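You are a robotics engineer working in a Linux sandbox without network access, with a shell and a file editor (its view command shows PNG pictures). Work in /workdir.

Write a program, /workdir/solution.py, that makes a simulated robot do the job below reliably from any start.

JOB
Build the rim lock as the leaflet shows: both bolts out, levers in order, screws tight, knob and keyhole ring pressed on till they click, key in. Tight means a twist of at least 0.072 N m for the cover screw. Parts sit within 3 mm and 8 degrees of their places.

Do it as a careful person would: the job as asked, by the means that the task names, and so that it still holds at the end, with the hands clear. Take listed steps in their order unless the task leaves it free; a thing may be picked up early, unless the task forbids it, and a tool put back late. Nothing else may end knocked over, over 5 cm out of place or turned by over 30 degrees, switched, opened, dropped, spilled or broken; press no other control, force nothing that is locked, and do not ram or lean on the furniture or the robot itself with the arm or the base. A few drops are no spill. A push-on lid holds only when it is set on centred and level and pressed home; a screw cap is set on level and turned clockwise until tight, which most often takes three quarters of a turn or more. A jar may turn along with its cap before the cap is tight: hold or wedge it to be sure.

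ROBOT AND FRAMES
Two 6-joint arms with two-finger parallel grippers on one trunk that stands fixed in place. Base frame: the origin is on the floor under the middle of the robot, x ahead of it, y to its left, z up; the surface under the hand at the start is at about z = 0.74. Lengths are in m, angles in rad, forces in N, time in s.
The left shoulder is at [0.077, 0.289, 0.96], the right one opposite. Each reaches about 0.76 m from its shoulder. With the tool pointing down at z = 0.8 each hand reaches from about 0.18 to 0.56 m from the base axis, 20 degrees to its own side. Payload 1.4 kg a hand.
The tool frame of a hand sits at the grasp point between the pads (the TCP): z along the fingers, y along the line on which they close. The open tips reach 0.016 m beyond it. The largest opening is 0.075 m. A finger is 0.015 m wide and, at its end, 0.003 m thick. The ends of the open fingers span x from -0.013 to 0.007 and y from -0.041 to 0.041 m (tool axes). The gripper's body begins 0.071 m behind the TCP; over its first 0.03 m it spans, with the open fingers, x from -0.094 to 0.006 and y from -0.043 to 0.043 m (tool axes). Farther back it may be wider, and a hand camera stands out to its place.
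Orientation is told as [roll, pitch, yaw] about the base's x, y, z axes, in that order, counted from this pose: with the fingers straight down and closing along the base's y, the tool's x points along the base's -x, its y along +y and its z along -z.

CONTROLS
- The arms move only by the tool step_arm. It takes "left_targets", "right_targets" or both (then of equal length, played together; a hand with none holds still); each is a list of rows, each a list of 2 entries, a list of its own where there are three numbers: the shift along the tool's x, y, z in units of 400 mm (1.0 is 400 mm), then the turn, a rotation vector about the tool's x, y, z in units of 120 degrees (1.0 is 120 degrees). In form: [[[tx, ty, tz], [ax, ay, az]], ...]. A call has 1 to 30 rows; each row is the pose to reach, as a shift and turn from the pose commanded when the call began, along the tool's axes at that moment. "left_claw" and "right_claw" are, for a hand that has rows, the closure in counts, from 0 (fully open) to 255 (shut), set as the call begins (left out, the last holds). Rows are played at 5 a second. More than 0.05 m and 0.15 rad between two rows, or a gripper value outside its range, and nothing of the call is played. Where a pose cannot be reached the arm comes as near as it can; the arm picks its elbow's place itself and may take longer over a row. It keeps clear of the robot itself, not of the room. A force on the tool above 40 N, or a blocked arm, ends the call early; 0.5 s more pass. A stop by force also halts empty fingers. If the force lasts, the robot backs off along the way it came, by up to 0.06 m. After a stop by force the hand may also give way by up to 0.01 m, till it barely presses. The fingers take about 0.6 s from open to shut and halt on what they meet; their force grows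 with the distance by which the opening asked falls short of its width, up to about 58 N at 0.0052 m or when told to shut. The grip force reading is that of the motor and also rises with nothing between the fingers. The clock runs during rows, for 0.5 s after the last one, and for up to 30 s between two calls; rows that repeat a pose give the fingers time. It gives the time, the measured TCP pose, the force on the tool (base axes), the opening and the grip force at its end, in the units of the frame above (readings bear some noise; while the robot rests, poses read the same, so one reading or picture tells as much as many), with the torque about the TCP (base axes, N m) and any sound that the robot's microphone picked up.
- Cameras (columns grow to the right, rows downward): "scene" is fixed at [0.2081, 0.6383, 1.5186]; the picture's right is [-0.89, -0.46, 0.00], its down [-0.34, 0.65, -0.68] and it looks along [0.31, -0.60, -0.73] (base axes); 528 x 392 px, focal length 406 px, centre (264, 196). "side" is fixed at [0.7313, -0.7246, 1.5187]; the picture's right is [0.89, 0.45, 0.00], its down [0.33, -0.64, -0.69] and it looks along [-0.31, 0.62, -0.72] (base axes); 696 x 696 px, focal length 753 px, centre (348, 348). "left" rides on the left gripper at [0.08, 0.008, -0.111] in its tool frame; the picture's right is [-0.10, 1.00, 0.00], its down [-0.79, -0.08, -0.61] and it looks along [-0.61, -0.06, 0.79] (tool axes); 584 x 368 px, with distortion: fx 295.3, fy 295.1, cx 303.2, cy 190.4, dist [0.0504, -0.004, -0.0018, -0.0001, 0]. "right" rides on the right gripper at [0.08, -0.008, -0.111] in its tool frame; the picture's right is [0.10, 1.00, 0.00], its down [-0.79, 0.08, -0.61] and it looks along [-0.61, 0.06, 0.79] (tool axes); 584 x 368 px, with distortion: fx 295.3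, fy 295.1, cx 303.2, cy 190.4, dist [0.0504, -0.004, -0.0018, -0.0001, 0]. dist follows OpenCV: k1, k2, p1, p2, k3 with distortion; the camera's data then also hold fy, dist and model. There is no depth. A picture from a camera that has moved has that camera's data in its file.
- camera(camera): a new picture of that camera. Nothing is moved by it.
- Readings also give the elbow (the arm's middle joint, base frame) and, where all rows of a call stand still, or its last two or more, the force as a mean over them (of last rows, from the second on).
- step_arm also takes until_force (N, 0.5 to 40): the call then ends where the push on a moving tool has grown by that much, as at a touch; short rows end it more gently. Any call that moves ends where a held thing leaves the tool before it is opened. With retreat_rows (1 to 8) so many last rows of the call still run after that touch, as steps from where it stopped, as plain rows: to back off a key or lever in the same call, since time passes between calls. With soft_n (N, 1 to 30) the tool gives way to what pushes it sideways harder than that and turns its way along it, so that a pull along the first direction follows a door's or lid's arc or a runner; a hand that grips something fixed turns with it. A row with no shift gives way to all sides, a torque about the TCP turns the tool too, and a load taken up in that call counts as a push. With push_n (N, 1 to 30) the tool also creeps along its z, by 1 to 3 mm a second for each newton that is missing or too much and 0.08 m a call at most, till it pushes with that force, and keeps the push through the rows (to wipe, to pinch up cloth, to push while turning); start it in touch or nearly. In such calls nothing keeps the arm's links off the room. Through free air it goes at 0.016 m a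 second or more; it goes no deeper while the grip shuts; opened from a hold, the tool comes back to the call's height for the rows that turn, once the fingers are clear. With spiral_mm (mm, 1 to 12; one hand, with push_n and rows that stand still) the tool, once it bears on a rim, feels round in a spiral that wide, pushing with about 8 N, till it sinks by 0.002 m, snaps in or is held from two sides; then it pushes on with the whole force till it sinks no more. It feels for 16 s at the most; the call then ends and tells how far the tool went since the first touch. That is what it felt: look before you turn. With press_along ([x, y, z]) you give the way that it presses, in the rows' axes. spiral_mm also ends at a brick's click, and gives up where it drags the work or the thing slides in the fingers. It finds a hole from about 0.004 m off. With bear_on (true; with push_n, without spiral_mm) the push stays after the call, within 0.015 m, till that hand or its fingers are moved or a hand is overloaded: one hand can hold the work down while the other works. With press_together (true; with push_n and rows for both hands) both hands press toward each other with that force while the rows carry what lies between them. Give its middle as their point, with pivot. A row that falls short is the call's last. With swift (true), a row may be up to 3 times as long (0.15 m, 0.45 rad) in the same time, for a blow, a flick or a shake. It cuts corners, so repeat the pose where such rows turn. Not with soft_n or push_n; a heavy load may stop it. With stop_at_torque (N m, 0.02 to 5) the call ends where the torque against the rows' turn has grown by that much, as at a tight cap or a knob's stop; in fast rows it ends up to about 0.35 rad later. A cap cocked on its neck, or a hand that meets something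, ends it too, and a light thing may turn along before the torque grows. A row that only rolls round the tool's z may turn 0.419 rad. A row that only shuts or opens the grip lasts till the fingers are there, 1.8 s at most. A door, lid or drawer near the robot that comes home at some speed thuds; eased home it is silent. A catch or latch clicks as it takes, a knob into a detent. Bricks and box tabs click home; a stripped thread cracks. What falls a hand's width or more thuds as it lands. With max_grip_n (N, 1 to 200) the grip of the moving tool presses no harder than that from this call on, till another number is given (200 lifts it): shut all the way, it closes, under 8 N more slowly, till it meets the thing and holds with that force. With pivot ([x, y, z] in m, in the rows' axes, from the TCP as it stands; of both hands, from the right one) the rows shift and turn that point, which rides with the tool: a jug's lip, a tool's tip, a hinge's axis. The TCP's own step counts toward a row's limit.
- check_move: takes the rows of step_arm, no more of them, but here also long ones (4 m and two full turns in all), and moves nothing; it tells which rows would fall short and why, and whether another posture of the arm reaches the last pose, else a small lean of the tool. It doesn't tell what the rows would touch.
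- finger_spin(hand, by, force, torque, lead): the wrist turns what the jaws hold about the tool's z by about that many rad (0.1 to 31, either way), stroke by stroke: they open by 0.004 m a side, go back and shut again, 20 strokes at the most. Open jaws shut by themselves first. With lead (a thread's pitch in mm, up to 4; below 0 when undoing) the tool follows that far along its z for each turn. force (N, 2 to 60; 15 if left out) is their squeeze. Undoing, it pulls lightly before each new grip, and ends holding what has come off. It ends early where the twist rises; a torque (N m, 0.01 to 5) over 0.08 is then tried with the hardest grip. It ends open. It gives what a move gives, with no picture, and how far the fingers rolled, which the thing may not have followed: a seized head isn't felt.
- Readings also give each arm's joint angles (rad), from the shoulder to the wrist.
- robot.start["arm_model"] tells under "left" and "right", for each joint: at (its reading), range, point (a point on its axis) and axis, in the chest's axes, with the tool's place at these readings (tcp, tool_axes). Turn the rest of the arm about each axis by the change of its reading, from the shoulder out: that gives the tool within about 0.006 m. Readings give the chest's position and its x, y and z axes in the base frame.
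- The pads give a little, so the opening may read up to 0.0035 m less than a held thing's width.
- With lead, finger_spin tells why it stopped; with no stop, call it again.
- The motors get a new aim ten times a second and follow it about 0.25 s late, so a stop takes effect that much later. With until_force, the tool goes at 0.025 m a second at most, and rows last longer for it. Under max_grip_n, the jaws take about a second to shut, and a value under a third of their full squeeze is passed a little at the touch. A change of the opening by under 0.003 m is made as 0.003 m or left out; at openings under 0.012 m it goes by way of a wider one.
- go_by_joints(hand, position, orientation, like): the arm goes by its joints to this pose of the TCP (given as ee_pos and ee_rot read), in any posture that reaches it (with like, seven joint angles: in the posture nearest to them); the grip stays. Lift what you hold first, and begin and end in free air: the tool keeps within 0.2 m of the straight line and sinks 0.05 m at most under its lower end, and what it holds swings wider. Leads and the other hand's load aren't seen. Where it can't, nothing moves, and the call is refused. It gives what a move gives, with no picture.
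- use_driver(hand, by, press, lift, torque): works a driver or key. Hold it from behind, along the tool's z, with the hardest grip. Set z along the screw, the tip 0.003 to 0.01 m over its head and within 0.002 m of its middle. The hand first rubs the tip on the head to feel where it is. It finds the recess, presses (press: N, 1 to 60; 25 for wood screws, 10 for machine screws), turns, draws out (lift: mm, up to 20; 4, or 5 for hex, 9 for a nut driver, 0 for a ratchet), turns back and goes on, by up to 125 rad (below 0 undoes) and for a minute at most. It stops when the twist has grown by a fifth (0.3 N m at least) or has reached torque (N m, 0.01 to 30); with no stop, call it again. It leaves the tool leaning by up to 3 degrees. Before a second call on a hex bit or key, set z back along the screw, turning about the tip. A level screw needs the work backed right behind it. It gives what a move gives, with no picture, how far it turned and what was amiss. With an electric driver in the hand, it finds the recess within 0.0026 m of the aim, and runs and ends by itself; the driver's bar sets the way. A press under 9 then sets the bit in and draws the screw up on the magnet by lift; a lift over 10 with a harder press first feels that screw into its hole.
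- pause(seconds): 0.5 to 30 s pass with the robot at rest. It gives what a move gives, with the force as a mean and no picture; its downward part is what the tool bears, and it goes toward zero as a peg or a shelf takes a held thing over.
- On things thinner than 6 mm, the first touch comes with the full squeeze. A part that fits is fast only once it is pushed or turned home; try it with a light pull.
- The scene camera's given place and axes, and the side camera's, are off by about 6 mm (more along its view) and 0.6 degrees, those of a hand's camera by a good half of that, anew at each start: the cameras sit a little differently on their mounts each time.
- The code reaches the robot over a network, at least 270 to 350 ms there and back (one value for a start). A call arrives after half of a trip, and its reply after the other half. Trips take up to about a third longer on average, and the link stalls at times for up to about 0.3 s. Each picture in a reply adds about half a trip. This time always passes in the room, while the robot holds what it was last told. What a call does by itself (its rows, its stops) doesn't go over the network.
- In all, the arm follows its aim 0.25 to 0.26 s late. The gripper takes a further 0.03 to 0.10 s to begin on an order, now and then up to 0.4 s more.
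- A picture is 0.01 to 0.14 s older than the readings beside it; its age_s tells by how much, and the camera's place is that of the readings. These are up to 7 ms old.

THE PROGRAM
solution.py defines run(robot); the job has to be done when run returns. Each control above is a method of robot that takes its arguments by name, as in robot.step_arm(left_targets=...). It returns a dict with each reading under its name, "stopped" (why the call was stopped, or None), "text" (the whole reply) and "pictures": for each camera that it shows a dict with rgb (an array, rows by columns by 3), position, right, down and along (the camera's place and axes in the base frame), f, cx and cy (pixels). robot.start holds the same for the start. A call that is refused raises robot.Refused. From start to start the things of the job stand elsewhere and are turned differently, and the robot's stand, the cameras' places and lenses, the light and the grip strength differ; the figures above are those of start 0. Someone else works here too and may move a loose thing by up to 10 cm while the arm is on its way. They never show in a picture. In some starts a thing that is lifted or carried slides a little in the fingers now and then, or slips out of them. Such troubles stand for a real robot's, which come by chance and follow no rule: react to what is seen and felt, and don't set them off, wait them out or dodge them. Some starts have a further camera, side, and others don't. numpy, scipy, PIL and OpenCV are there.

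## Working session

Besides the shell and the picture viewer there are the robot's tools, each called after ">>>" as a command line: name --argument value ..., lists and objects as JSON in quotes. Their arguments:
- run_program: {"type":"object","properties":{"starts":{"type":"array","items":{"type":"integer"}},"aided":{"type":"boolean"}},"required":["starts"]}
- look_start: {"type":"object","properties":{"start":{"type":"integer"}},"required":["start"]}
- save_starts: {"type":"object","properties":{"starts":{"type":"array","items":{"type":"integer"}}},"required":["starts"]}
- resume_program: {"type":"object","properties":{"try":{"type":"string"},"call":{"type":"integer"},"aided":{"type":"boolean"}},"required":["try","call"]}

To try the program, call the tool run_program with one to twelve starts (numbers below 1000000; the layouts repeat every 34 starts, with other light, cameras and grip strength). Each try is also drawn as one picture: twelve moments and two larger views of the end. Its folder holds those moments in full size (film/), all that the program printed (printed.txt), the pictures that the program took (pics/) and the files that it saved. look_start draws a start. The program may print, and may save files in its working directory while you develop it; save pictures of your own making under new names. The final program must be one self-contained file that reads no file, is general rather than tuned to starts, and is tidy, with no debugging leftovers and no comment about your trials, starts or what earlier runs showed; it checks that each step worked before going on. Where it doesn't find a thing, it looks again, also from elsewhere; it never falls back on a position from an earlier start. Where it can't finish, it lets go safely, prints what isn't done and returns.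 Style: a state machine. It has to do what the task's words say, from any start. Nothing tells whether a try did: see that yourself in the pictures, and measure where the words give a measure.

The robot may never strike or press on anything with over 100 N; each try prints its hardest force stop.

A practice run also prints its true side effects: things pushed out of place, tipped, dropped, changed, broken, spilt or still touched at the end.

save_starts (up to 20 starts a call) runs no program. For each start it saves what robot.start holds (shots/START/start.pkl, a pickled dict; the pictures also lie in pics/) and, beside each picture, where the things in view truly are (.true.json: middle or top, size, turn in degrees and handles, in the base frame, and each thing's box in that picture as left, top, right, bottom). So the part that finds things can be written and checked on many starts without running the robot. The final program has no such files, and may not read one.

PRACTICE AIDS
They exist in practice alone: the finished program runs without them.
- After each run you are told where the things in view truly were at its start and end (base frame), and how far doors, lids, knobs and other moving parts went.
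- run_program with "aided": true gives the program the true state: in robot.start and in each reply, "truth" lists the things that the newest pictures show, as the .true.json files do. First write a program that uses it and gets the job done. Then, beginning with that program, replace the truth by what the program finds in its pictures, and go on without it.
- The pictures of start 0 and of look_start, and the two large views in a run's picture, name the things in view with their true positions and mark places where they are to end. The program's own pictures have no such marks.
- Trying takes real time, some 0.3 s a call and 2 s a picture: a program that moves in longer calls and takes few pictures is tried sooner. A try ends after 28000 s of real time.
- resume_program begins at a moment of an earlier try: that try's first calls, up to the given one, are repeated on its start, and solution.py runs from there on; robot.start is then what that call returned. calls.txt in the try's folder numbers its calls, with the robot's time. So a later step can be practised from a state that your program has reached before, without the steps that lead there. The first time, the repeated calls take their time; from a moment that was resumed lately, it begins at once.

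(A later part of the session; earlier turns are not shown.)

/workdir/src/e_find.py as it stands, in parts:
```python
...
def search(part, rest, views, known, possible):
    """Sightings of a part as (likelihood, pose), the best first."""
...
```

```bash
cd /workdir && grep -n "spindle\|STATE\|pick\|land\|opening" runs/048_start137/log.txt | sed -n 1,400p | awk -F: '$1>0' | tail -150 | cut -c1-200 | head -90; cat tools/multi.py | head -40; grep -n "SPINDLE\|STAND" src/c_shapes.py
```

```text
73: 181  519.2     opening right 0.0 -> 16.3 tool went [0.6 -1.6 0.7]
88: 198  559.1     opening right 33.3 -> 33.4 tool went [0.1 -0.0 -0.6]
91: 200  562.8     opening right 75.0 -> 74.9 tool went [0.2 0.1 -0.1]
101: 206  574.1 == pick spring (real 966 s, cpu 160 s, 316 MB)
102: 207  577.2     opening right 27.5 -> 27.4 tool went [-0.9 -0.1 -1.6]
109: 215  596.9     landed in 2 [0.8 0.1 0.7][0.1 -0.5 -0.1] ()
110: 216  600.5     opening right 0.0 -> 10.6 tool went [-0.2 -0.9 -0.9]
111: 217  602.2     opening right 0.0 -> 10.3 tool went [0.5 0.1 0.5]
125: 233  634.7     opening right 15.5 -> 15.6 tool went [-0.8 0.1 0.1]
128: 235  638.8     opening right 75.0 -> 74.5 tool went [0.3 0.0 0.9]
138: 241  650.1 == pick cover (real 1036 s, cpu 162 s, 316 MB)
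139: 242  652.9     opening right 37.8 -> 37.6 tool went [0.1 -0.0 -0.5]
142: 248  676.9     opening right 31.8 -> 31.5 tool went [-0.0 -0.3 0.5]
146: 252  685.1     landed in 1 [-0.5 -0.4 0.3][0.1 -0.3 -0.0] ()
147: 253  687.0     opening right 0.0 -> 23.2 tool went [0.2 -0.1 0.2]
159: 268  722.8     opening right 37.8 -> 38.4 tool went [-0.2 -0.1 -0.1]
162: 270  726.3     opening right 75.0 -> 74.9 tool went [0.3 0.2 -0.1]
170: 276  737.9 == choose spindle (real 1126 s, cpu 165 s, 316 MB)
172: 276  737.9 == pick spindle (real 1127 s, cpu 166 s, 316 MB)
174: 279  752.5     opening left 23.5 -> 23.2 tool went [-0.4 -0.3 -0.3]
180: 286  768.4     landed in 1 [-0.7 -0.2 -0.3][0.0 0.1 -0.1] ()
181: 287  771.9     opening left 0.0 -> 7.2 tool went [0.8 -0.0 -0.9]
182: 288  773.5     opening left 0.0 -> 7.2 tool went [0.0 0.0 0.0]
185: 293  779.0 == set_down spindle (real 1160 s, cpu 167 s, 316 MB)
189: 299  794.3     opening left 23.5 -> 23.2 tool went [-0.0 0.0 -0.1]
191: 302  797.5 == choose spindle (real 1177 s, cpu 167 s, 316 MB)
193: 302  797.5 == pick spindle (real 1178 s, cpu 167 s, 316 MB)
195: 304  806.0     opening right 23.5 -> 23.9 tool went [-0.8 0.9 0.2]
198: 308  816.4 SETBACK pick spindle Setback('the spindle is not where it was')
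199: 308  816.4 == recover spindle (real 1190 s, cpu 168 s, 316 MB)
200: 310  819.8     opening right 27.9 -> 28.1 tool went [-0.1 -0.1 0.0]
201: 311  821.4 == find spindle (real 1193 s, cpu 168 s, 316 MB)
202: 312  823.3     opening right 75.0 -> 74.9 tool went [0.6 0.9 2.3]
211: 324  858.1     opening left 75.0 -> 74.9 tool went [-0.9 0.1 -0.2]
214: 331  874.0    CONVINCING spindle score 0.16 agreement 0.00
219: 338  892.6    CONVINCING spindle score 0.05 agreement 0.96
247: 408 1056.4    CONVINCING spindle score 0.33 agreement 0.05
252: 414 1070.2    CONVINCING spindle score 0.32 agreement 0.01
257: 420 1085.6    CONVINCING spindle score 0.38 agreement 0.00
259: 420 1085.6 == choose spindle (real 1404 s, cpu 190 s, 352 MB)
261: 420 1085.6 == pick spindle (real 1405 s, cpu 192 s, 352 MB)
262: 421 1092.6     opening right 23.5 -> 23.2 tool went [-0.4 -0.1 -1.1]
268: 428 1107.5     landed in 1 [-0.9 0.4 2.1][0.1 -0.2 -0.1] ()
269: 429 1111.2     opening right 0.0 -> 0.0 tool went [3.3 -0.1 -0.2]
270: 430 1112.8     opening right 0.0 -> 0.0 tool went [0.0 0.0 -0.1]
271: 430 1112.8 SETBACK pick spindle Setback('the fingers missed the spindle')
272: 430 1112.8 == recover spindle (real 1425 s, cpu 192 s, 352 MB)
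273: 432 1115.7     opening right 4.0 -> 4.2 tool went [0.2 0.3 0.3]
274: 433 1117.4 == find spindle (real 1429 s, cpu 192 s, 352 MB)
275: 434 1119.5     opening right 75.0 -> 74.5 tool went [-0.6 0.4 -0.7]
282: 448 1155.9    CONVINCING spindle score 0.41 agreement 0.09
284: 448 1155.9 == choose spindle (real 1461 s, cpu 196 s, 352 MB)
286: 448 1155.9 == pick spindle (real 1462 s, cpu 197 s, 352 MB)
287: 449 1162.4     opening right 23.2 -> 23.6 tool went [-0.3 0.1 -0.5]
293: 457 1184.2 SETBACK pick spindle Setback('something is in the way of the right hand')
294: 457 1184.2 == recover spindle (real 1482 s, cpu 197 s, 352 MB)
295: 459 1187.2     opening right 27.6 -> 27.7 tool went [-0.6 -0.9 -0.5]
296: 460 1188.9 == find spindle (real 1485 s, cpu 197 s, 352 MB)
297: 461 1191.0     opening right 75.0 -> 74.9 tool went [-1.8 0.5 -1.3]
304: 476 1232.8    CONVINCING spindle score 0.33 agreement -0.17
309: 483 1253.0    CONVINCING spindle score 0.35 agreement 0.33
311: 483 1253.0 == choose spindle (real 1536 s, cpu 204 s, 352 MB)
313: 483 1253.0 == pick spindle (real 1537 s, cpu 205 s, 352 MB)
314: 484 1259.2     opening right 23.2 -> 23.2 tool went [-0.0 0.1 -0.0]
321: 492 1279.1     landed in 2 [1.4 0.7 0.6][0.1 -0.2 -0.2] ()
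322: 493 1282.8     opening right 0.0 -> 0.0 tool went [0.1 -0.7 -1.0]
323: 494 1284.5     opening right 0.0 -> 0.0 tool went [-0.0 0.1 0.0]
324: 494 1284.5 SETBACK pick spindle Setback('the fingers missed the spindle')
325: 494 1284.5 == recover spindle (real 1557 s, cpu 205 s, 352 MB)
326: 496 1287.4     opening right 4.0 -> 4.2 tool went [0.4 0.2 0.1]
327: 497 1289.1 == find spindle (real 1560 s, cpu 205 s, 352 MB)
328: 498 1291.4     opening right 75.0 -> 74.9 tool went [1.2 -0.2 1.6]
335: 510 1314.9    CONVINCING spindle score 0.34 agreement 0.39
337: 510 1314.9 == choose spindle (real 1583 s, cpu 209 s, 352 MB)
339: 510 1314.9 == pick spindle (real 1584 s, cpu 210 s, 352 MB)
340: 511 1321.7     opening right 23.2 -> 23.2 tool went [0.2 -0.1 0.1]
348: 520 1342.3     landed in 3 [0.2 0.4 0.9][-0.2 -0.5 -0.0] ()
349: 521 1346.0     opening right 0.0 -> 0.0 tool went [2.9 0.1 0.7]
350: 522 1347.7     opening right 0.0 -> 0.0 tool went [-0.1 0.0 -0.1]
351: 522 1347.7 SETBACK pick spindle Setback('the fingers missed the spindle')
352: 522 1347.7 == recover spindle (real 1605 s, cpu 210 s, 352 MB)
353: 524 1350.8     opening right 4.0 -> 4.2 tool went [0.1 0.2 -0.1]
354: 525 1352.5 == find spindle (real 1609 s, cpu 210 s, 352 MB)
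355: 526 1354.5     opening right 75.0 -> 74.9 tool went [0.4 0.0 0.8]
362: 539 1381.7    CONVINCING spindle score 0.19 agreement 0.39
364: 539 1381.7 == choose spindle (real 1632 s, cpu 214 s, 352 MB)
366: 539 1381.7 == drag spindle (real 1634 s, cpu 215 s, 352 MB)
367: 540 1388.2     opening right 0.0 -> 0.0 tool went [0.2 0.1 1.8]
370: 547 1399.5 == find spindle (real 1646 s, cpu 215 s, 352 MB)
371: 548 1401.6     opening right 75.0 -> 74.9 tool went [0.2 -0.0 1.9]
import sys; sys.path.insert(0,'/workdir/tools'); sys.path.insert(0,'/workdir')
import ev, cv2, numpy as np, os
ims=[]
for a in sys.argv[2:]:
    run,p=a.split('/',1); ev.show(run,[p],size=int(sys.argv[1]),cols=1); im=cv2.imread('/tmp/a.png'); S=int(sys.argv[1]); c=np.zeros((S,S,3),np.uint8); h,w=min(S,im.shape[0]),min(S,im.shape[1]); c[:h,:w]=im[:h,:w]; cv2.putText(c,run[-7:],(2,S-6),0,.5,(0,255,255)); ims.append(c)
n=1600//S
while len(ims)%n and len(ims)>n: ims.append(np.zeros_like(ims[0]))
cv2.imwrite('/tmp/a.png',np.vstack([np.hstack(ims[i:i+n]) for i in range(0,len(ims),n)]))
72:STAND = Shape(box(-60, 20, -22, 22, 0, 18), box(20, 100.5, -22, 22, 0, 11))
81:SPINDLE = Shape(box(-4, 4, -4, 4, 0, 34), post(0, 0, 3.85, 34, 54, chamfer=1))
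```

```bash
cd /workdir && sed -n 168,262p runs/048_start137/log.txt | cut -c1-230
```

```text
 276  737.9    CONVINCING cover score 0.56 agreement 0.15
 276  737.9 == next_part cover (real 1126 s, cpu 165 s, 316 MB)
 276  737.9 == choose spindle (real 1126 s, cpu 165 s, 316 MB)
 276  737.9    plan left cost 4.3 width 8 at [551.9 235.3 767.0] tilt 0° relay to [325.9 -9.0 740.0]
 276  737.9 == pick spindle (real 1127 s, cpu 166 s, 316 MB)
 278  750.4     travel right 12.5 s [1.3 -2.0 -1.0][0.0 0.1 0.5]
 279  752.5     opening left 23.5 -> 23.2 tool went [-0.4 -0.3 -0.3]
 280  758.3     travel left 5.8 s [0.9 2.0 4.8][0.1 -0.4 0.1]
 282  759.7    track v[282] SPINDLE score 0.45 moved [1.2 1.1 0.1][-0.0 -0.1 0.0]
 283  763.1       ease  [-0.7 0.1 -1.6][-0.0 0.2 0.1]
 285  764.5    track v[285] SPINDLE score 0.33 moved [0.0 0.9 0.2][-0.0 -0.1 0.4]
 286  768.4       ease onward [-0.7 -0.2 -0.3][0.0 0.1 -0.1]
 286  768.4     landed in 1 [-0.7 -0.2 -0.3][0.0 0.1 -0.1] ()
 287  771.9     opening left 0.0 -> 7.2 tool went [0.8 -0.0 -0.9]
 288  773.5     opening left 0.0 -> 7.2 tool went [0.0 0.0 0.0]
 290  774.9    track v[290] SPINDLE score 0.26 moved [-0.1 0.3 0.2][-1.0 -0.1 0.1]
 293  779.0    track v[293] SPINDLE score 0.36 moved [0.0 0.5 0.2][-0.0 0.1 -0.0]
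 293  779.0 == set_down spindle (real 1160 s, cpu 167 s, 316 MB)
 294  785.1     travel left 6.1 s [1.6 1.2 1.3][-0.4 -0.1 0.3]
 296  786.5    track v[296] SPINDLE score 0.32 moved [0.4 0.2 0.3][-0.3 0.3 -0.0]
 297  791.2       ease onward [-0.9 0.7 -1.4][0.0 0.0 -0.0]
 299  794.3     opening left 23.5 -> 23.2 tool went [-0.0 0.0 -0.1]
 302  797.5    track v[302] SPINDLE score 0.29 moved [-1.4 -0.9 -0.0][-0.0 0.0 -0.1]
 302  797.5 == choose spindle (real 1177 s, cpu 167 s, 316 MB)
 302  797.5    plan right cost 0.8 width 8 at [323.7 -9.2 767.0] tilt 0° direct
 302  797.5 == pick spindle (real 1178 s, cpu 167 s, 316 MB)
 303  803.8     travel left 6.3 s [1.3 -1.5 1.4][0.2 0.1 0.0]
 304  806.0     opening right 23.5 -> 23.9 tool went [-0.8 0.9 0.2]
 306  815.0     travel right 9.0 s [1.2 -0.5 1.4][0.0 -0.1 -0.2]
 308  816.4    track v[308] SPINDLE score 0.25 moved [0.1 3.3 0.1][0.0 0.0 -0.0]
 308  816.4 SETBACK pick spindle Setback('the spindle is not where it was')
 308  816.4 == recover spindle (real 1190 s, cpu 168 s, 316 MB)
 310  819.8     opening right 27.9 -> 28.1 tool went [-0.1 -0.1 0.0]
 311  821.4 == find spindle (real 1193 s, cpu 168 s, 316 MB)
 312  823.3     opening right 75.0 -> 74.9 tool went [0.6 0.9 2.3]
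 313  827.8     travel right 4.5 s [-2.1 0.4 -1.3][-0.1 0.2 0.6]
 315  829.2    track v[315] COVER score 0.55 moved [0.9 0.1 0.0][-0.3 0.4 -0.0]
 316  834.3     travel right 5.1 s [-1.4 0.5 0.8][0.0 -0.3 0.0]
 318  835.6    track v[318] COVER score 0.61 moved [1.4 0.8 0.0][0.2 -0.3 -0.0]
 320  847.4     travel right 11.8 s [-0.5 0.0 -1.6][-0.3 -0.1 0.5]
 322  848.8    suspects [310.0 29.5] [232.0 35.5] last [323.7 -9.2 767.0]
 322  848.8    EXAMINE [310.0 29.5 752.0]
 323  856.0     travel right 7.2 s [1.3 -0.9 -0.3][0.2 -0.3 -0.0]
 324  858.1     opening left 75.0 -> 74.9 tool went [-0.9 0.1 -0.2]
 326  867.6     travel left 9.5 s [0.2 1.5 3.0][-0.3 -0.0 0.4]
 329  872.6     travel left 3.7 s [0.8 0.8 -1.8][0.2 0.5 0.2]
 331  874.0    CONVINCING spindle score 0.16 agreement 0.00
 331  874.0    fits 0.16 0.16 0.11 0.12 0.07 0.21 0.15 0.15 0.14 0.15 0.10 0.11 0.15 views [315, 318, 322, 328, 331] -> False False
 331  874.0    EXAMINE [232.0 35.5 752.0]
 333  886.0     travel left 12.0 s [0.3 -0.8 1.3][-0.1 -0.2 -0.5]
 336  891.2     travel left 3.8 s [1.9 0.3 1.0][-0.4 -0.1 -0.0]
 338  892.6    CONVINCING spindle score 0.05 agreement 0.96
 338  892.6    fits 0.06 0.02 0.05 0.04 0.05 0.05 0.07 0.07 0.06 0.06 0.05 0.05 0.06 views [315, 318, 322, 328, 331, 335, 338] -> False False
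 339  900.9     travel left 8.3 s [0.1 -1.1 -0.8][-0.1 0.3 -0.4]
 340  903.6     travel right 2.7 s [-1.7 -1.4 -1.3][-0.4 -0.1 0.2]
 343  912.6     travel right 7.6 s [-1.8 -1.3 1.7][0.2 -0.1 -0.2]
 346  917.6     travel right 3.6 s [-0.1 -0.3 -2.7][-0.0 0.5 0.1]
 349  922.9     travel right 3.9 s [0.0 -0.6 -2.3][0.3 0.3 -0.3]
 352  928.1     travel right 3.9 s [-0.1 1.0 -1.7][-0.1 0.2 0.1]
 355  934.9     travel right 5.4 s [0.9 0.6 -2.0][0.2 0.0 0.0]
 359  949.8     travel right 13.5 s [-1.9 1.6 1.4][-0.1 0.0 0.2]
 362  957.2     travel right 6.0 s [-0.7 0.8 -0.6][-0.3 -0.2 0.1]
 365  964.0     travel right 5.4 s [0.4 -0.1 -0.4][0.2 -0.2 0.2]
 368  969.4     travel left 4.0 s [-0.3 0.5 -0.2][-0.2 -0.2 0.5]
 371  977.5     travel left 6.8 s [-0.0 1.4 0.5][-0.1 0.1 0.3]
 374  983.3     travel left 4.3 s [1.2 0.3 -0.8][-0.0 -0.2 0.3]
 377  991.1     travel left 6.5 s [0.8 -2.2 -0.5][-0.0 -0.2 -0.3]
 380  996.5     travel left 4.0 s [-0.0 2.6 -2.6][0.0 0.1 0.2]
 383 1001.3     travel left 3.4 s [0.7 -0.4 1.3][0.3 0.0 0.2]
 386 1007.9     travel left 5.2 s [0.7 -1.1 -1.3][-0.3 0.3 -0.4]
 390 1020.1     travel left 10.8 s [0.6 1.3 1.1][0.2 -0.3 0.1]
 393 1025.0     travel left 3.6 s [-1.3 1.2 2.0][-0.2 -0.2 0.4]
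 396 1029.5     travel left 3.2 s [-0.8 -0.3 -2.7][0.2 0.3 -0.1]
 399 1034.6     travel left 3.8 s [0.7 -0.5 -2.3][0.2 0.3 -0.3]
 401 1036.0    suspects [520.0 -254.0] [544.0 -304.0] [536.0 -362.0] last [323.7 -9.2 767.0]
 401 1036.0    EXAMINE [520.0 -254.0 752.0]
 402 1043.3     travel left 7.3 s [0.0 -0.9 0.5][-0.2 -0.1 0.0]
 403 1048.7     travel right 5.4 s [-1.8 -1.4 0.4][-0.1 -0.0 -0.2]
 406 1055.0     travel right 5.0 s [-0.3 1.7 1.2][-0.5 -0.5 0.3]
 408 1056.4    CONVINCING spindle score 0.33 agreement 0.05
 408 1056.4    fits 0.33 0.25 0.21 0.18 0.24 0.28 0.30 0.29 0.33 0.19 0.17 0.17 0.19 views [385, 388, 392, 395, 398, 401, 405, 408] -> False False
 408 1056.4    EXAMINE [544.0 -304.0 752.0]
 409 1063.0     travel right 6.6 s [-0.0 -1.5 -0.5][0.2 0.1 -0.4]
 412 1068.9     travel right 4.5 s [0.1 0.3 1.4][-0.1 -0.1 -0.0]
 414 1070.2    CONVINCING spindle score 0.32 agreement 0.01
 414 1070.2    fits 0.29 0.25 0.30 0.27 0.32 0.29 0.30 0.30 0.30 0.16 0.17 0.18 0.16 views [392, 395, 398, 401, 405, 408, 411, 414] -> False False
 414 1070.2    EXAMINE [536.0 -362.0 752.0]
 415 1077.8     travel right 7.6 s [-0.1 0.4 -3.0][0.4 0.1 0.3]
 418 1084.2     travel right 5.1 s [-0.6 0.7 1.4][-0.2 -0.4 0.6]
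 420 1085.6    CONVINCING spindle score 0.38 agreement 0.00
 420 1085.6    fits 0.37 0.38 0.28 0.32 0.30 0.32 0.32 0.32 0.37 0.13 0.13 0.13 0.14 views [398, 401, 405, 408, 411, 414, 417, 420] -> True ('[536.3 -340.9 746.4]', 'tumbled', 'up', array([ 0.96,  0.25, -0.11]))
 420 1085.6 == choose spindle (real 1404 s, cpu 190 s, 352 MB)
 420 1085.6    plan right cost 17.5 width 8 at [536.3 -340.9 746.4] tilt 9° handover
 420 1085.6 == pick spindle (real 1405 s, cpu 192 s, 352 MB)
 421 1092.6     opening right 23.5 -> 23.2 tool went [-0.4 -0.1 -1.1]
```

```bash
cd /workdir && export OMP_NUM_THREADS=1 && timeout 100 python3 tools/partlog.py spindle 048_start120 048_start130 048_start145 048_start119 048_start139 048_start133 048_start144 | cut -c1-200 | awk '/^048/{n=0} {n++; if(n<=5)print}'; grep -n "SPINDLE score" runs/048_start120/log.txt | head -14;  grep -n "SPINDLE score" runs/048_start130/log.txt | head -14
```

```text
048_start120 
   295 l w8 30° relay .43(3,0°) .35 .49(3,14°) .31 
   339 l w7.7 46° relay .31(2,1°) .26 .34 .35 
   372 r w8 0° direct .28 .20(0,3°) ! spindle is not where it was 
   464 r w7.7 34° direct .19(1,5°) ! spindle is not where it was 
048_start130 
   287 l w8 0° relay .45(3,10°) .31 .25(3,9°) .37(1,6°) 
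   395 l w7.7 43° relay .30(14,8°) .30 !e fingers missed the spindle 
   510 r w0.0 20° drag 
   535 r w7.7 47° direct .30(1,3°) .25(4,6°) !e fingers missed the spindle 
048_start145 
   844 l w8 0° relay .55(2,1°) .47 .37 .49 
   871 r w8 0° direct .46 .37 .32 .39 .46 .44 T3 z10.8
048_start119 
   605 l w8 0° relay .46(3,1°) .38 .14 .39 
   632 r w8 0° direct .37(2,1°) .33 .25 .24 .39 .34 T3 z11.5
048_start139 
   280 r w8 38° direct .62(2,1°) .56(2,0°) .46(4,7°) .58(1,3°) !le sits badly in the fingers 
   308 r w8 0° direct .40(2,1°) .31 .34(3,5°) .39 .41 .36 T5 z12.0
048_start133 
   301 l w8 15° direct .51(3,5°) .49(2,1°) .34(3,11°) .39 .25 .24 T7 z12.9
048_start144 
   259 l w8 23° direct .36(2,1°) .51(3,1°) .43 .32 .43 .36 T3 z10.0
187: 300  807.0    track v[300] SPINDLE score 0.43 moved [2.6 -0.7 0.6][0.0 0.0 -0.5]
189: 303  811.7    track v[303] SPINDLE score 0.35 moved [0.9 1.0 0.3][0.1 0.0 -1.1]
195: 309  825.0    track v[309] SPINDLE score 0.49 moved [-2.3 -0.0 2.2][2.1 13.6 1.1]
196: 312  828.8    track v[312] SPINDLE score 0.31 moved [-0.0 -0.0 0.0][-0.1 0.1 0.2]
199: 315  835.2    track v[315] SPINDLE score 0.38 moved [0.0 -0.4 0.0][-1.0 0.1 0.1]
202: 321  845.9    track v[321] SPINDLE score 0.20 moved [-0.4 1.5 -0.4][-0.0 -0.0 -0.3]
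219: 346  927.0    track v[346] SPINDLE score 0.31 moved [-1.1 -1.1 0.8][-0.1 -0.2 -0.6]
221: 349  931.6    track v[349] SPINDLE score 0.26 moved [-0.2 -0.7 0.4][0.7 0.1 0.1]
231: 359  957.7    track v[359] SPINDLE score 0.34 moved [-0.1 -0.2 0.4][0.2 0.1 0.1]
232: 362  961.5    track v[362] SPINDLE score 0.35 moved [-0.2 0.1 -0.1][0.5 0.3 0.4]
235: 366  974.1    track v[366] SPINDLE score 0.32 moved [0.1 0.1 -0.1][-0.1 0.2 0.1]
238: 372  984.8    track v[372] SPINDLE score 0.44 moved [1.3 1.3 -0.1][-0.0 0.0 0.1]
245: 377  999.4    track v[377] SPINDLE score 0.28 moved [-0.5 -1.1 -0.1][0.0 0.1 -0.0]
247: 380 1004.0    track v[380] SPINDLE score 0.20 moved [0.1 -0.1 0.0][-0.1 -0.0 -2.5]
186: 292  825.3    track v[292] SPINDLE score 0.45 moved [0.7 3.0 1.0][-0.2 -0.3 -10.1]
188: 295  830.1    track v[295] SPINDLE score 0.31 moved [0.5 0.9 0.2][-0.0 0.0 -0.9]
193: 300  840.4    track v[300] SPINDLE score 0.25 moved [0.0 -1.6 2.2][-7.2 0.2 -4.7]
194: 303  844.6    track v[303] SPINDLE score 0.37 moved [0.2 1.4 0.5][5.0 -0.6 2.5]
197: 308  861.7    track v[308] SPINDLE score 0.16 moved [-0.1 -0.0 0.1][0.5 -0.3 0.0]
200: 314  872.7    track v[314] SPINDLE score 0.24 moved [1.9 4.1 0.4][0.1 0.1 -4.3]
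242: 399 1090.1    track v[399] SPINDLE score 0.30 moved [0.1 14.1 2.3][6.4 4.1 2.6]
245: 403 1096.7    track v[403] SPINDLE score 0.30 moved [-0.5 0.5 0.2][0.8 0.5 0.0]
310: 514 1392.9    track v[514] SPINDLE score 0.40 moved [3.5 -5.9 -2.3][16.0 -6.7 1.5]
326: 541 1478.8    track v[541] SPINDLE score 0.30 moved [0.4 -0.9 -0.2][2.7 1.5 -1.3]
328: 544 1483.7    track v[544] SPINDLE score 0.25 moved [-2.2 3.3 -0.9][2.5 4.8 -1.5]
354: 573 1571.8    track v[573] SPINDLE score 0.28 moved [0.2 -0.6 -0.4][4.9 3.7 3.5]
370: 598 1645.0    track v[598] SPINDLE score 0.35 moved [-8.2 -2.7 3.6][1.2 -3.2 0.7]
386: 619 1689.1    track v[619] SPINDLE score 0.32 moved [-0.6 0.6 -0.3][1.4 1.3 -1.2]
```

```bash
cd /workdir && cat > tools/examined.py <<'E'
import sys,re,glob
# every accepted or nearly accepted examine, with what followed
for pat in sys.argv[1:]:
  for f in sorted(glob.glob(f'/workdir/runs/{pat}/log.txt')):
    L=open(f).read().splitlines()
    for i,l in enumerate(L):
        if ' fits ' in l and 'CONVINCING' in L[i-1]:
            m=re.search(r'CONVINCING (.*) score (\S+) agreement (\S+)',L[i-1])
            ok='-> True' in l
            if not ok and float(m[2])<0.14: continue
            nxt=''
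            if ok:
                for k in L[i+1:]:
                    if 'SETBACK' in k: nxt='X '+k.split('Setback')[-1][:45]; break
                    if re.search(r'== (fit|set_down|hand_over|fasten|next_part) ',k): nxt='ok'; break
                    if '== find' in k: nxt='dragged'; break
            print(f.split('/')[-2][:3]+'_'+f.split('/')[-2][9:], l.split()[0], m[1], m[2], m[3], 'ACC' if ok else 'rej', re.sub(r"array|'",'',l.split('->')[1])[6:40] if ok else '', nxt)
E
python3 tools/examined.py '04[3-8]*' | grep -v " rej" | awk '{print}' | cut -c1-130 | grep -i "spring\|spindle\|screw\|key " | head -150
```

```text
044_119 584 spring 0.60 0.33 ACC ([443.3 -112.7 763.1], tumbled, up ok
044_119 653 first screw 0.30 0.64 ACC ([595.8 94.0 746.6], tumbled, up,  X ('something is in the way of the left hand')
044_119 680 first screw 0.34 0.65 ACC ([597.6 92.8 746.0], tumbled, up,  X ('the fingers missed the first screw')
044_119 714 first screw 0.33 0.69 ACC ([603.3 81.6 744.0], , up, ([ 0.85 X ('the fingers missed the first screw')
044_119 748 first screw 0.27 0.69 ACC ([608.0 51.1 744.0], , up, ([ 0.7  X ('the first screw is not in the fingers as it
044_119 811 first screw 0.26 0.47 ACC ([487.6 362.7 744.0], , up, ([ 0.2 ok
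044_120 617 spring 0.36 0.32 ACC ([547.3 -172.8 761.7], tumbled, up ok
044_120 684 first screw 0.15 0.81 ACC ([474.0 -105.5 749.6], tumbled, up dragged
044_120 712 first screw 0.12 0.07 ACC ([476.7 -60.6 750.5], tumbled, up, X ('the fingers missed the first screw')
044_120 826 first screw 0.11 0.95 ACC ([379.6 42.9 744.0], , up, ([0.49, X ('something is in the way of the left hand')
044_120 857 first screw 0.10 0.00 ACC ([449.5 -50.8 754.5], tumbled, up, X ('the fingers missed the first screw')
044_120 897 first screw 0.09 0.60 ACC ([476.0 -106.9 749.8], tumbled, up X ('something is in the way of the left hand')
044_120 930 first screw 0.15 0.68 ACC ([468.9 -107.3 745.5], tumbled, up X ('something is in the way of the left hand')
044_120 968 first screw 0.15 0.68 ACC ([470.0 -107.6 746.7], tumbled, up X ('the fingers missed the first screw')
044_120 1009 first screw 0.16 0.59 ACC ([477.5 -107.9 745.1], tumbled, up X ('the fingers missed the first screw')
044_120 1048 first screw 0.15 0.73 ACC ([465.3 -101.3 746.0], tumbled, up X ('the fingers missed the first screw')
044_120 1083 first screw 0.13 0.62 ACC ([452.1 -97.1 744.0], , up, ([-0.4 X ('the fingers missed the first screw')
044_120 1122 first screw 0.28 0.49 ACC ([452.4 -82.4 745.7], tumbled, up, X ('the first screw is not in the fingers as it
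044_125 910 second screw 0.27 0.39 ACC ([378.6 237.3 744.0], , up, ([ 0.8 X ('the second screw is not in the fingers as i
044_125 1029 second screw 0.38 0.01 ACC ([464.7 10.0 774.7], tumbled, up,  ok
044_125 1088 second screw 0.42 0.07 ACC ([465.7 11.6 774.8], tumbled, up,  ok
044_126 681 second screw 0.14 0.08 ACC ([307.0 98.7 753.4], tumbled, up,  X ('the right hand fell short of a pose')
044_127 541 spring 0.18 0.09 ACC ([394.5 13.1 777.8], tumbled, up,  X ('the fingers missed the spring')
044_130 999 spring 0.69 0.32 ACC ([551.6 -69.9 766.7], tumbled, up, ok
044_130 1243 second screw 0.15 0.35 ACC ([496.5 337.9 744.0], , up, ([-0.7 
044_131 1004 key 0.47 0.60 ACC ([413.0 -259.5 747.1], tumbled, up ok
044_132 732 first screw 0.28 0.34 ACC ([526.6 352.7 744.0], , up, ([-0.8 X ('the fingers missed the first screw')
044_132 761 first screw 0.26 0.34 ACC ([525.7 353.1 744.0], , up, ([ 0.8 X ('the fingers missed the first screw')
044_132 791 first screw 0.28 0.37 ACC ([525.5 353.2 744.0], , up, ([ 0.7 X ('the fingers missed the first screw')
044_132 822 first screw 0.29 0.39 ACC ([524.3 354.4 745.6], tumbled, up, X ('the fingers missed the first screw')
044_132 849 first screw 0.27 0.35 ACC ([515.3 361.0 744.0], , up, ([ 0.2 ok
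044_132 969 second screw 0.28 0.32 ACC ([336.6 342.7 744.0], , up, ([-0.7 X ('the second screw is not in the fingers as i
044_132 1028 second screw 0.30 0.30 ACC ([302.9 358.4 745.7], tumbled, up, X ('the fingers missed the second screw')
044_132 1057 second screw 0.29 0.30 ACC ([298.0 364.8 745.4], tumbled, up, X ('the left hand fell short of a pose')
044_132 1084 second screw 0.28 0.32 ACC ([298.7 365.3 744.0], , up, ([-0.7 ok
044_132 1146 second screw 0.27 0.44 ACC ([308.0 204.4 744.0], , up, ([-0.9 X ('the fingers missed the second screw')
044_132 1178 second screw 0.30 0.35 ACC ([311.8 201.0 744.0], , up, ([-0.7 ok
045_131 1126 key 0.72 0.64 ACC ([353.2 -182.7 743.8], , up, ([ 0. ok
046_120 475 second screw 0.16 0.69 ACC ([469.7 -105.2 744.0], , up, ([0.2 ok
046_120 542 second screw 0.26 0.56 ACC ([525.3 122.9 744.0], , up, ([-0.9 ok
046_125 694 key 0.31 0.88 ACC ([571.0 -189.2 753.9], tumbled, up X ('the fingers missed the key')
046_125 731 key 0.30 0.90 ACC ([562.4 -177.3 754.2], tumbled, up X ('the fingers missed the key')
046_125 765 key 0.32 0.92 ACC ([566.0 -180.8 749.0], tumbled, up X ('the fingers missed the key')
046_125 801 key 0.31 0.84 ACC ([564.5 -177.9 752.5], tumbled, up X ('the fingers missed the key')
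046_125 836 key 0.30 0.95 ACC ([564.5 -176.6 751.1], tumbled, up X ('the fingers missed the key')
046_125 869 key 0.30 0.95 ACC ([566.8 -172.9 750.7], tumbled, up X ('the fingers missed the key')
046_125 903 key 0.28 0.84 ACC ([574.3 -164.4 766.4], tumbled, up X ('the key is not where it was')
046_125 928 key 0.31 0.88 ACC ([568.1 -168.8 754.9], tumbled, up X ('the fingers missed the key')
046_125 962 key 0.31 0.92 ACC ([571.1 -163.7 763.8], tumbled, up X ('the fingers missed the key')
046_125 997 key 0.29 0.83 ACC ([573.6 -167.3 760.0], tumbled, up X ('the fingers missed the key')
046_125 1034 key 0.35 0.86 ACC ([578.9 -160.0 757.9], tumbled, up X ('the fingers missed the key')
046_126 467 spindle 0.52 0.69 ACC ([369.7 237.4 744.6], tumbled, up, ok
046_126 792 key 0.67 0.85 ACC ([352.1 -404.3 743.8], , up, ([ 0. ok
046_130 270 first screw 0.37 0.66 ACC ([655.9 -36.2 744.0], , up, ([-0.2 ok
046_132 499 second screw 0.24 0.17 ACC ([330.3 28.1 744.0], , up, ([ 0.7  ok
046_133 311 second screw 0.31 0.18 ACC ([267.1 331.0 744.0], , up, ([ 0.4 ok
046_133 476 spindle 0.63 0.79 ACC ([318.1 393.2 745.7], tumbled, up, ok
046_133 778 key 0.67 0.78 ACC ([369.7 332.3 743.8], , up, ([ 0.  ok
047_134 711 spring 0.16 0.75 ACC ([585.5 -18.1 746.0], , up, ([ 0.5 X ('no hand can get at the spring')
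047_134 741 spring 0.14 0.54 ACC ([745.0 -33.8 746.0], , up, ([0.,  X ('no hand can get at the spring')
047_134 933 spring 0.12 0.80 ACC ([678.7 -70.0 746.0], , up, ([-0.8 X ('no hand can get at the spring')
047_134 955 spring 0.12 0.76 ACC ([828.2 -77.6 812.8], tumbled, up, X ('no hand can get at the spring')
047_134 974 spring 0.11 0.56 ACC ([818.6 -78.3 817.9], tumbled, up, X ('no hand can get at the spring')
047_134 993 spring 0.12 0.63 ACC ([808.1 -73.2 815.5], tumbled, up, X ('no hand can get at the spring')
047_134 1012 spring 0.16 0.46 ACC ([804.8 -85.6 817.8], tumbled, up, X ('no hand can get at the spring')
047_134 1043 spring 0.13 0.83 ACC ([703.4 -181.0 751.2], tumbled, up X ('no hand can get at the spring')
047_134 1064 spring 0.10 0.76 ACC ([817.8 -77.3 820.5], tumbled, up, X ('no hand can get at the spring')
047_134 1083 spring 0.11 0.58 ACC ([805.1 -72.6 815.5], tumbled, up, X ('no hand can get at the spring')
047_134 1102 spring 0.15 0.50 ACC ([822.3 -79.6 816.9], tumbled, up, X ('no hand can get at the spring')
047_134 1121 spring 0.13 0.49 ACC ([828.7 -74.6 813.5], tumbled, up, X ('no hand can get at the spring')
047_135 837 first screw 0.64 0.39 ACC ([404.7 -168.9 778.9], tumbled, up X ('stopped in row 6 (right hand): the held thi
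047_135 876 first screw 0.25 0.20 ACC ([414.0 -285.1 744.0], , up, ([ 0. X ('the fingers missed the first screw')
047_135 904 first screw 0.27 0.31 ACC ([417.1 -282.6 744.0], , up, ([-0. X ('the fingers missed the first screw')
047_135 932 first screw 0.26 0.28 ACC ([420.3 -277.4 745.7], tumbled, up X ('the fingers missed the first screw')
047_135 960 first screw 0.17 0.94 ACC ([498.8 -273.2 744.0], , up, ([-0. X ('the fingers missed the first screw')
047_135 995 first screw 0.26 0.38 ACC ([457.8 -274.0 744.0], , up, ([ 0. X ('the right hand fell short of a pose')
047_135 1027 first screw 0.12 0.93 ACC ([486.9 -268.0 744.0], , up, ([0.4 X ('the fingers missed the first screw')
047_135 1070 first screw 0.19 0.97 ACC ([490.7 -266.3 744.0], , up, ([-0. X ('the fingers missed the first screw')
047_135 1103 first screw 0.19 0.96 ACC ([476.9 -264.2 744.0], , up, ([ 0. X ('something is in the way of the right hand')
047_135 1142 first screw 0.35 0.05 ACC ([494.2 -22.0 748.2], tumbled, up, X ('the first screw is not where it was')
047_135 1171 first screw 0.33 0.37 ACC ([465.2 -58.8 778.1], tumbled, up, dragged
047_135 1272 first screw 0.25 0.12 ACC ([471.1 -174.5 781.3], tumbled, up X ('the fingers missed the first screw')
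047_137 648 first screw 0.34 0.77 ACC ([662.3 -92.4 744.0], , up, ([-0.7 X  648 1656.4 SETBACK pick first screw Tracebac
047_137 665 first screw 0.36 0.82 ACC ([661.9 -92.5 744.0], , up, ([ 0.7 X  665 1700.6 SETBACK pick first screw Tracebac
047_137 682 first screw 0.35 0.80 ACC ([662.0 -92.7 744.0], , up, ([-0.4 X  682 1745.0 SETBACK pick first screw Tracebac
047_137 699 first screw 0.38 0.81 ACC ([662.4 -92.8 744.0], , up, ([-0.8 X  699 1790.3 SETBACK pick first screw Tracebac
047_137 716 first screw 0.38 0.79 ACC ([662.2 -92.8 744.0], , up, ([0.95 X  716 1834.9 SETBACK pick first screw Tracebac
047_137 733 first screw 0.37 0.81 ACC ([662.1 -92.5 744.0], , up, ([ 0.7 ok
047_137 894 first screw 0.64 0.43 ACC ([434.4 -151.6 769.9], tumbled, up X ('no hand can get at the first screw')
047_137 916 first screw 0.64 0.40 ACC ([434.1 -151.7 769.7], tumbled, up ok
047_137 1180 spindle 0.43 0.43 ACC ([456.8 -116.2 784.8], tumbled, up ok
047_139 1277 spindle 0.50 0.39 ACC ([418.1 -200.5 787.3], tumbled, up ok
047_139 1559 key 0.65 0.74 ACC ([565.7 -31.2 747.3], tumbled, up, ok
047_139 1660 key 0.60 0.76 ACC ([252.4 350.0 743.8], , up, ([ 0.  ok
047_141 969 first screw 0.25 0.41 ACC ([457.2 312.8 744.0], , up, ([-0.4 X ('the fingers missed the first screw')
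047_141 1003 first screw 0.23 0.35 ACC ([459.2 309.0 744.0], , up, ([-0.8 ok
047_141 1076 first screw 0.21 0.34 ACC ([438.6 255.3 744.0], , up, ([-0.9 X ("a pose is out of the right arm's reach")
047_141 1106 first screw 0.22 0.47 ACC ([439.3 255.6 744.0], , up, ([-0.9 X ('the fingers missed the first screw')
047_144 1268 key 0.45 0.20 ACC ([430.3 12.6 793.4], tumbled, up,  ok
047_145 630 spring 0.24 0.87 ACC ([738.6 31.7 752.3], tumbled, up,  X ('no hand can get at the spring')
047_145 647 spring 0.19 0.89 ACC ([740.7 39.4 751.0], tumbled, up,  X ('no hand can get at the spring')
047_145 664 spring 0.22 0.86 ACC ([738.1 33.9 752.5], tumbled, up,  X ('no hand can get at the spring')
047_145 682 spring 0.21 0.88 ACC ([740.6 38.9 750.1], tumbled, up,  X ('no hand can get at the spring')
047_145 699 spring 0.24 0.87 ACC ([738.0 34.1 752.7], tumbled, up,  X ('no hand can get at the spring')
047_145 717 spring 0.20 0.89 ACC ([739.1 34.9 752.6], tumbled, up,  X ('no hand can get at the spring')
047_145 735 spring 0.19 0.88 ACC ([756.9 38.7 754.7], tumbled, up,  X ('no hand can get at the spring')
047_145 752 spring 0.24 0.89 ACC ([738.7 36.2 752.6], tumbled, up,  X ('no hand can get at the spring')
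047_145 770 spring 0.20 0.89 ACC ([739.1 36.9 752.1], tumbled, up,  X ('no hand can get at the spring')
047_145 788 spring 0.14 0.90 ACC ([753.2 44.7 754.7], tumbled, up,  X ('no hand can get at the spring')
047_145 804 spring 0.19 0.87 ACC ([738.3 34.3 753.4], tumbled, up,  X ('no hand can get at the spring')
047_145 822 spring 0.24 0.88 ACC ([739.0 33.2 752.1], tumbled, up,  X ('no hand can get at the spring')
047_145 840 spring 0.19 0.87 ACC ([755.9 41.1 755.4], tumbled, up,  X ('no hand can get at the spring')
048_119 283 spring 0.24 0.15 ACC ([439.8 -111.6 757.7], tumbled, up X ('no hand can get at the spring')
048_119 304 spring 0.28 0.16 ACC ([439.8 -111.7 756.8], tumbled, up X ('no hand can get at the spring')
048_119 325 spring 0.22 0.11 ACC ([439.8 -111.7 757.9], tumbled, up dragged
048_119 355 spring 0.21 0.10 ACC ([440.3 -105.3 756.9], tumbled, up X ('the fingers missed the spring')
048_119 394 spring 0.27 0.14 ACC ([440.1 -105.0 757.8], tumbled, up X ('something is in the way of the right hand')
048_119 430 spring 0.25 0.12 ACC ([440.2 -104.7 760.1], tumbled, up X ('something is in the way of the left hand')
048_119 463 spring 0.25 0.10 ACC ([440.1 -105.2 757.5], tumbled, up X ('something is in the way of the right hand')
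048_119 499 spring 0.23 0.11 ACC ([440.2 -105.6 758.0], tumbled, up X ('something is in the way of the right hand')
048_119 535 spring 0.26 0.15 ACC ([439.6 -105.3 756.5], tumbled, up X ('the fingers missed the spring')
048_119 571 spring 0.22 0.17 ACC ([440.6 -113.4 761.6], tumbled, up ok
048_120 339 spindle 0.49 0.83 ACC ([291.4 -106.1 744.9], tumbled, up ok
048_120 464 spindle 0.38 0.02 ACC ([570.2 -390.8 746.2], tumbled, up X ('the spindle is not where it was')
048_120 488 spindle 0.38 0.09 ACC ([538.6 -373.2 748.8], tumbled, up X ('the fingers missed the spindle')
048_120 521 spindle 0.41 0.02 ACC ([538.3 -374.5 744.7], tumbled, up X ('something is in the way of the right hand')
048_120 551 spindle 0.31 0.87 ACC ([597.8 -415.6 747.2], tumbled, up dragged
048_120 575 spindle 0.35 0.84 ACC ([591.6 -396.3 748.7], tumbled, up dragged
048_120 598 spindle 0.32 0.99 ACC ([595.6 -391.5 745.0], tumbled, up dragged
048_120 621 spindle 0.35 0.97 ACC ([598.5 -396.4 748.5], tumbled, up dragged
048_120 644 spindle 0.35 0.93 ACC ([593.8 -394.3 749.6], tumbled, up dragged
048_120 667 spindle 0.33 0.99 ACC ([597.4 -391.2 744.9], tumbled, up dragged
048_120 693 spindle 0.36 0.99 ACC ([601.7 -384.6 747.8], tumbled, up dragged
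048_120 718 spindle 0.34 0.99 ACC ([613.0 -422.0 751.8], tumbled, up dragged
048_120 741 spindle 0.36 0.97 ACC ([600.3 -384.8 752.2], tumbled, up 
048_130 395 spindle 0.38 0.27 ACC ([358.4 192.1 759.7], tumbled, up, X ('the fingers missed the spindle')
048_130 510 spindle 0.40 0.05 ACC ([586.2 -324.6 746.7], tumbled, up dragged
048_130 535 spindle 0.40 0.99 ACC ([502.9 -322.5 749.6], tumbled, up X ('the fingers missed the spindle')
048_130 568 spindle 0.38 0.99 ACC ([507.6 -324.0 746.9], tumbled, up dragged
048_130 592 spindle 0.34 0.99 ACC ([499.9 -316.5 747.1], tumbled, up dragged
048_130 615 spindle 0.40 0.96 ACC ([543.4 -380.2 746.5], tumbled, up dragged
048_130 638 spindle 0.41 0.96 ACC ([543.9 -378.6 745.1], tumbled, up dragged
048_130 660 spindle 0.33 0.99 ACC ([535.6 -374.5 746.0], tumbled, up dragged
048_130 686 spindle 0.32 0.94 ACC ([535.0 -407.2 765.2], tumbled, up X ('the fingers missed the spindle')
048_130 723 spindle 0.37 0.96 ACC ([531.3 -413.8 746.1], tumbled, up X ('the fingers missed the spindle')
048_130 752 spindle 0.39 0.98 ACC ([533.5 -415.0 748.3], tumbled, up X ('the fingers missed the spindle')
048_130 788 spindle 0.38 0.93 ACC ([556.6 -425.0 751.5], tumbled, up dragged
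048_130 813 spindle 0.34 0.99 ACC ([532.3 -367.4 746.0], tumbled, up X ('the fingers missed the spindle')
048_132 277 spring 0.42 0.12 ACC ([550.0 -50.1 760.0], tumbled, up, X ('the fingers missed the spring')
048_132 312 spring 0.45 0.07 ACC ([549.9 -50.6 760.4], tumbled, up, X ('the fingers missed the spring')
```

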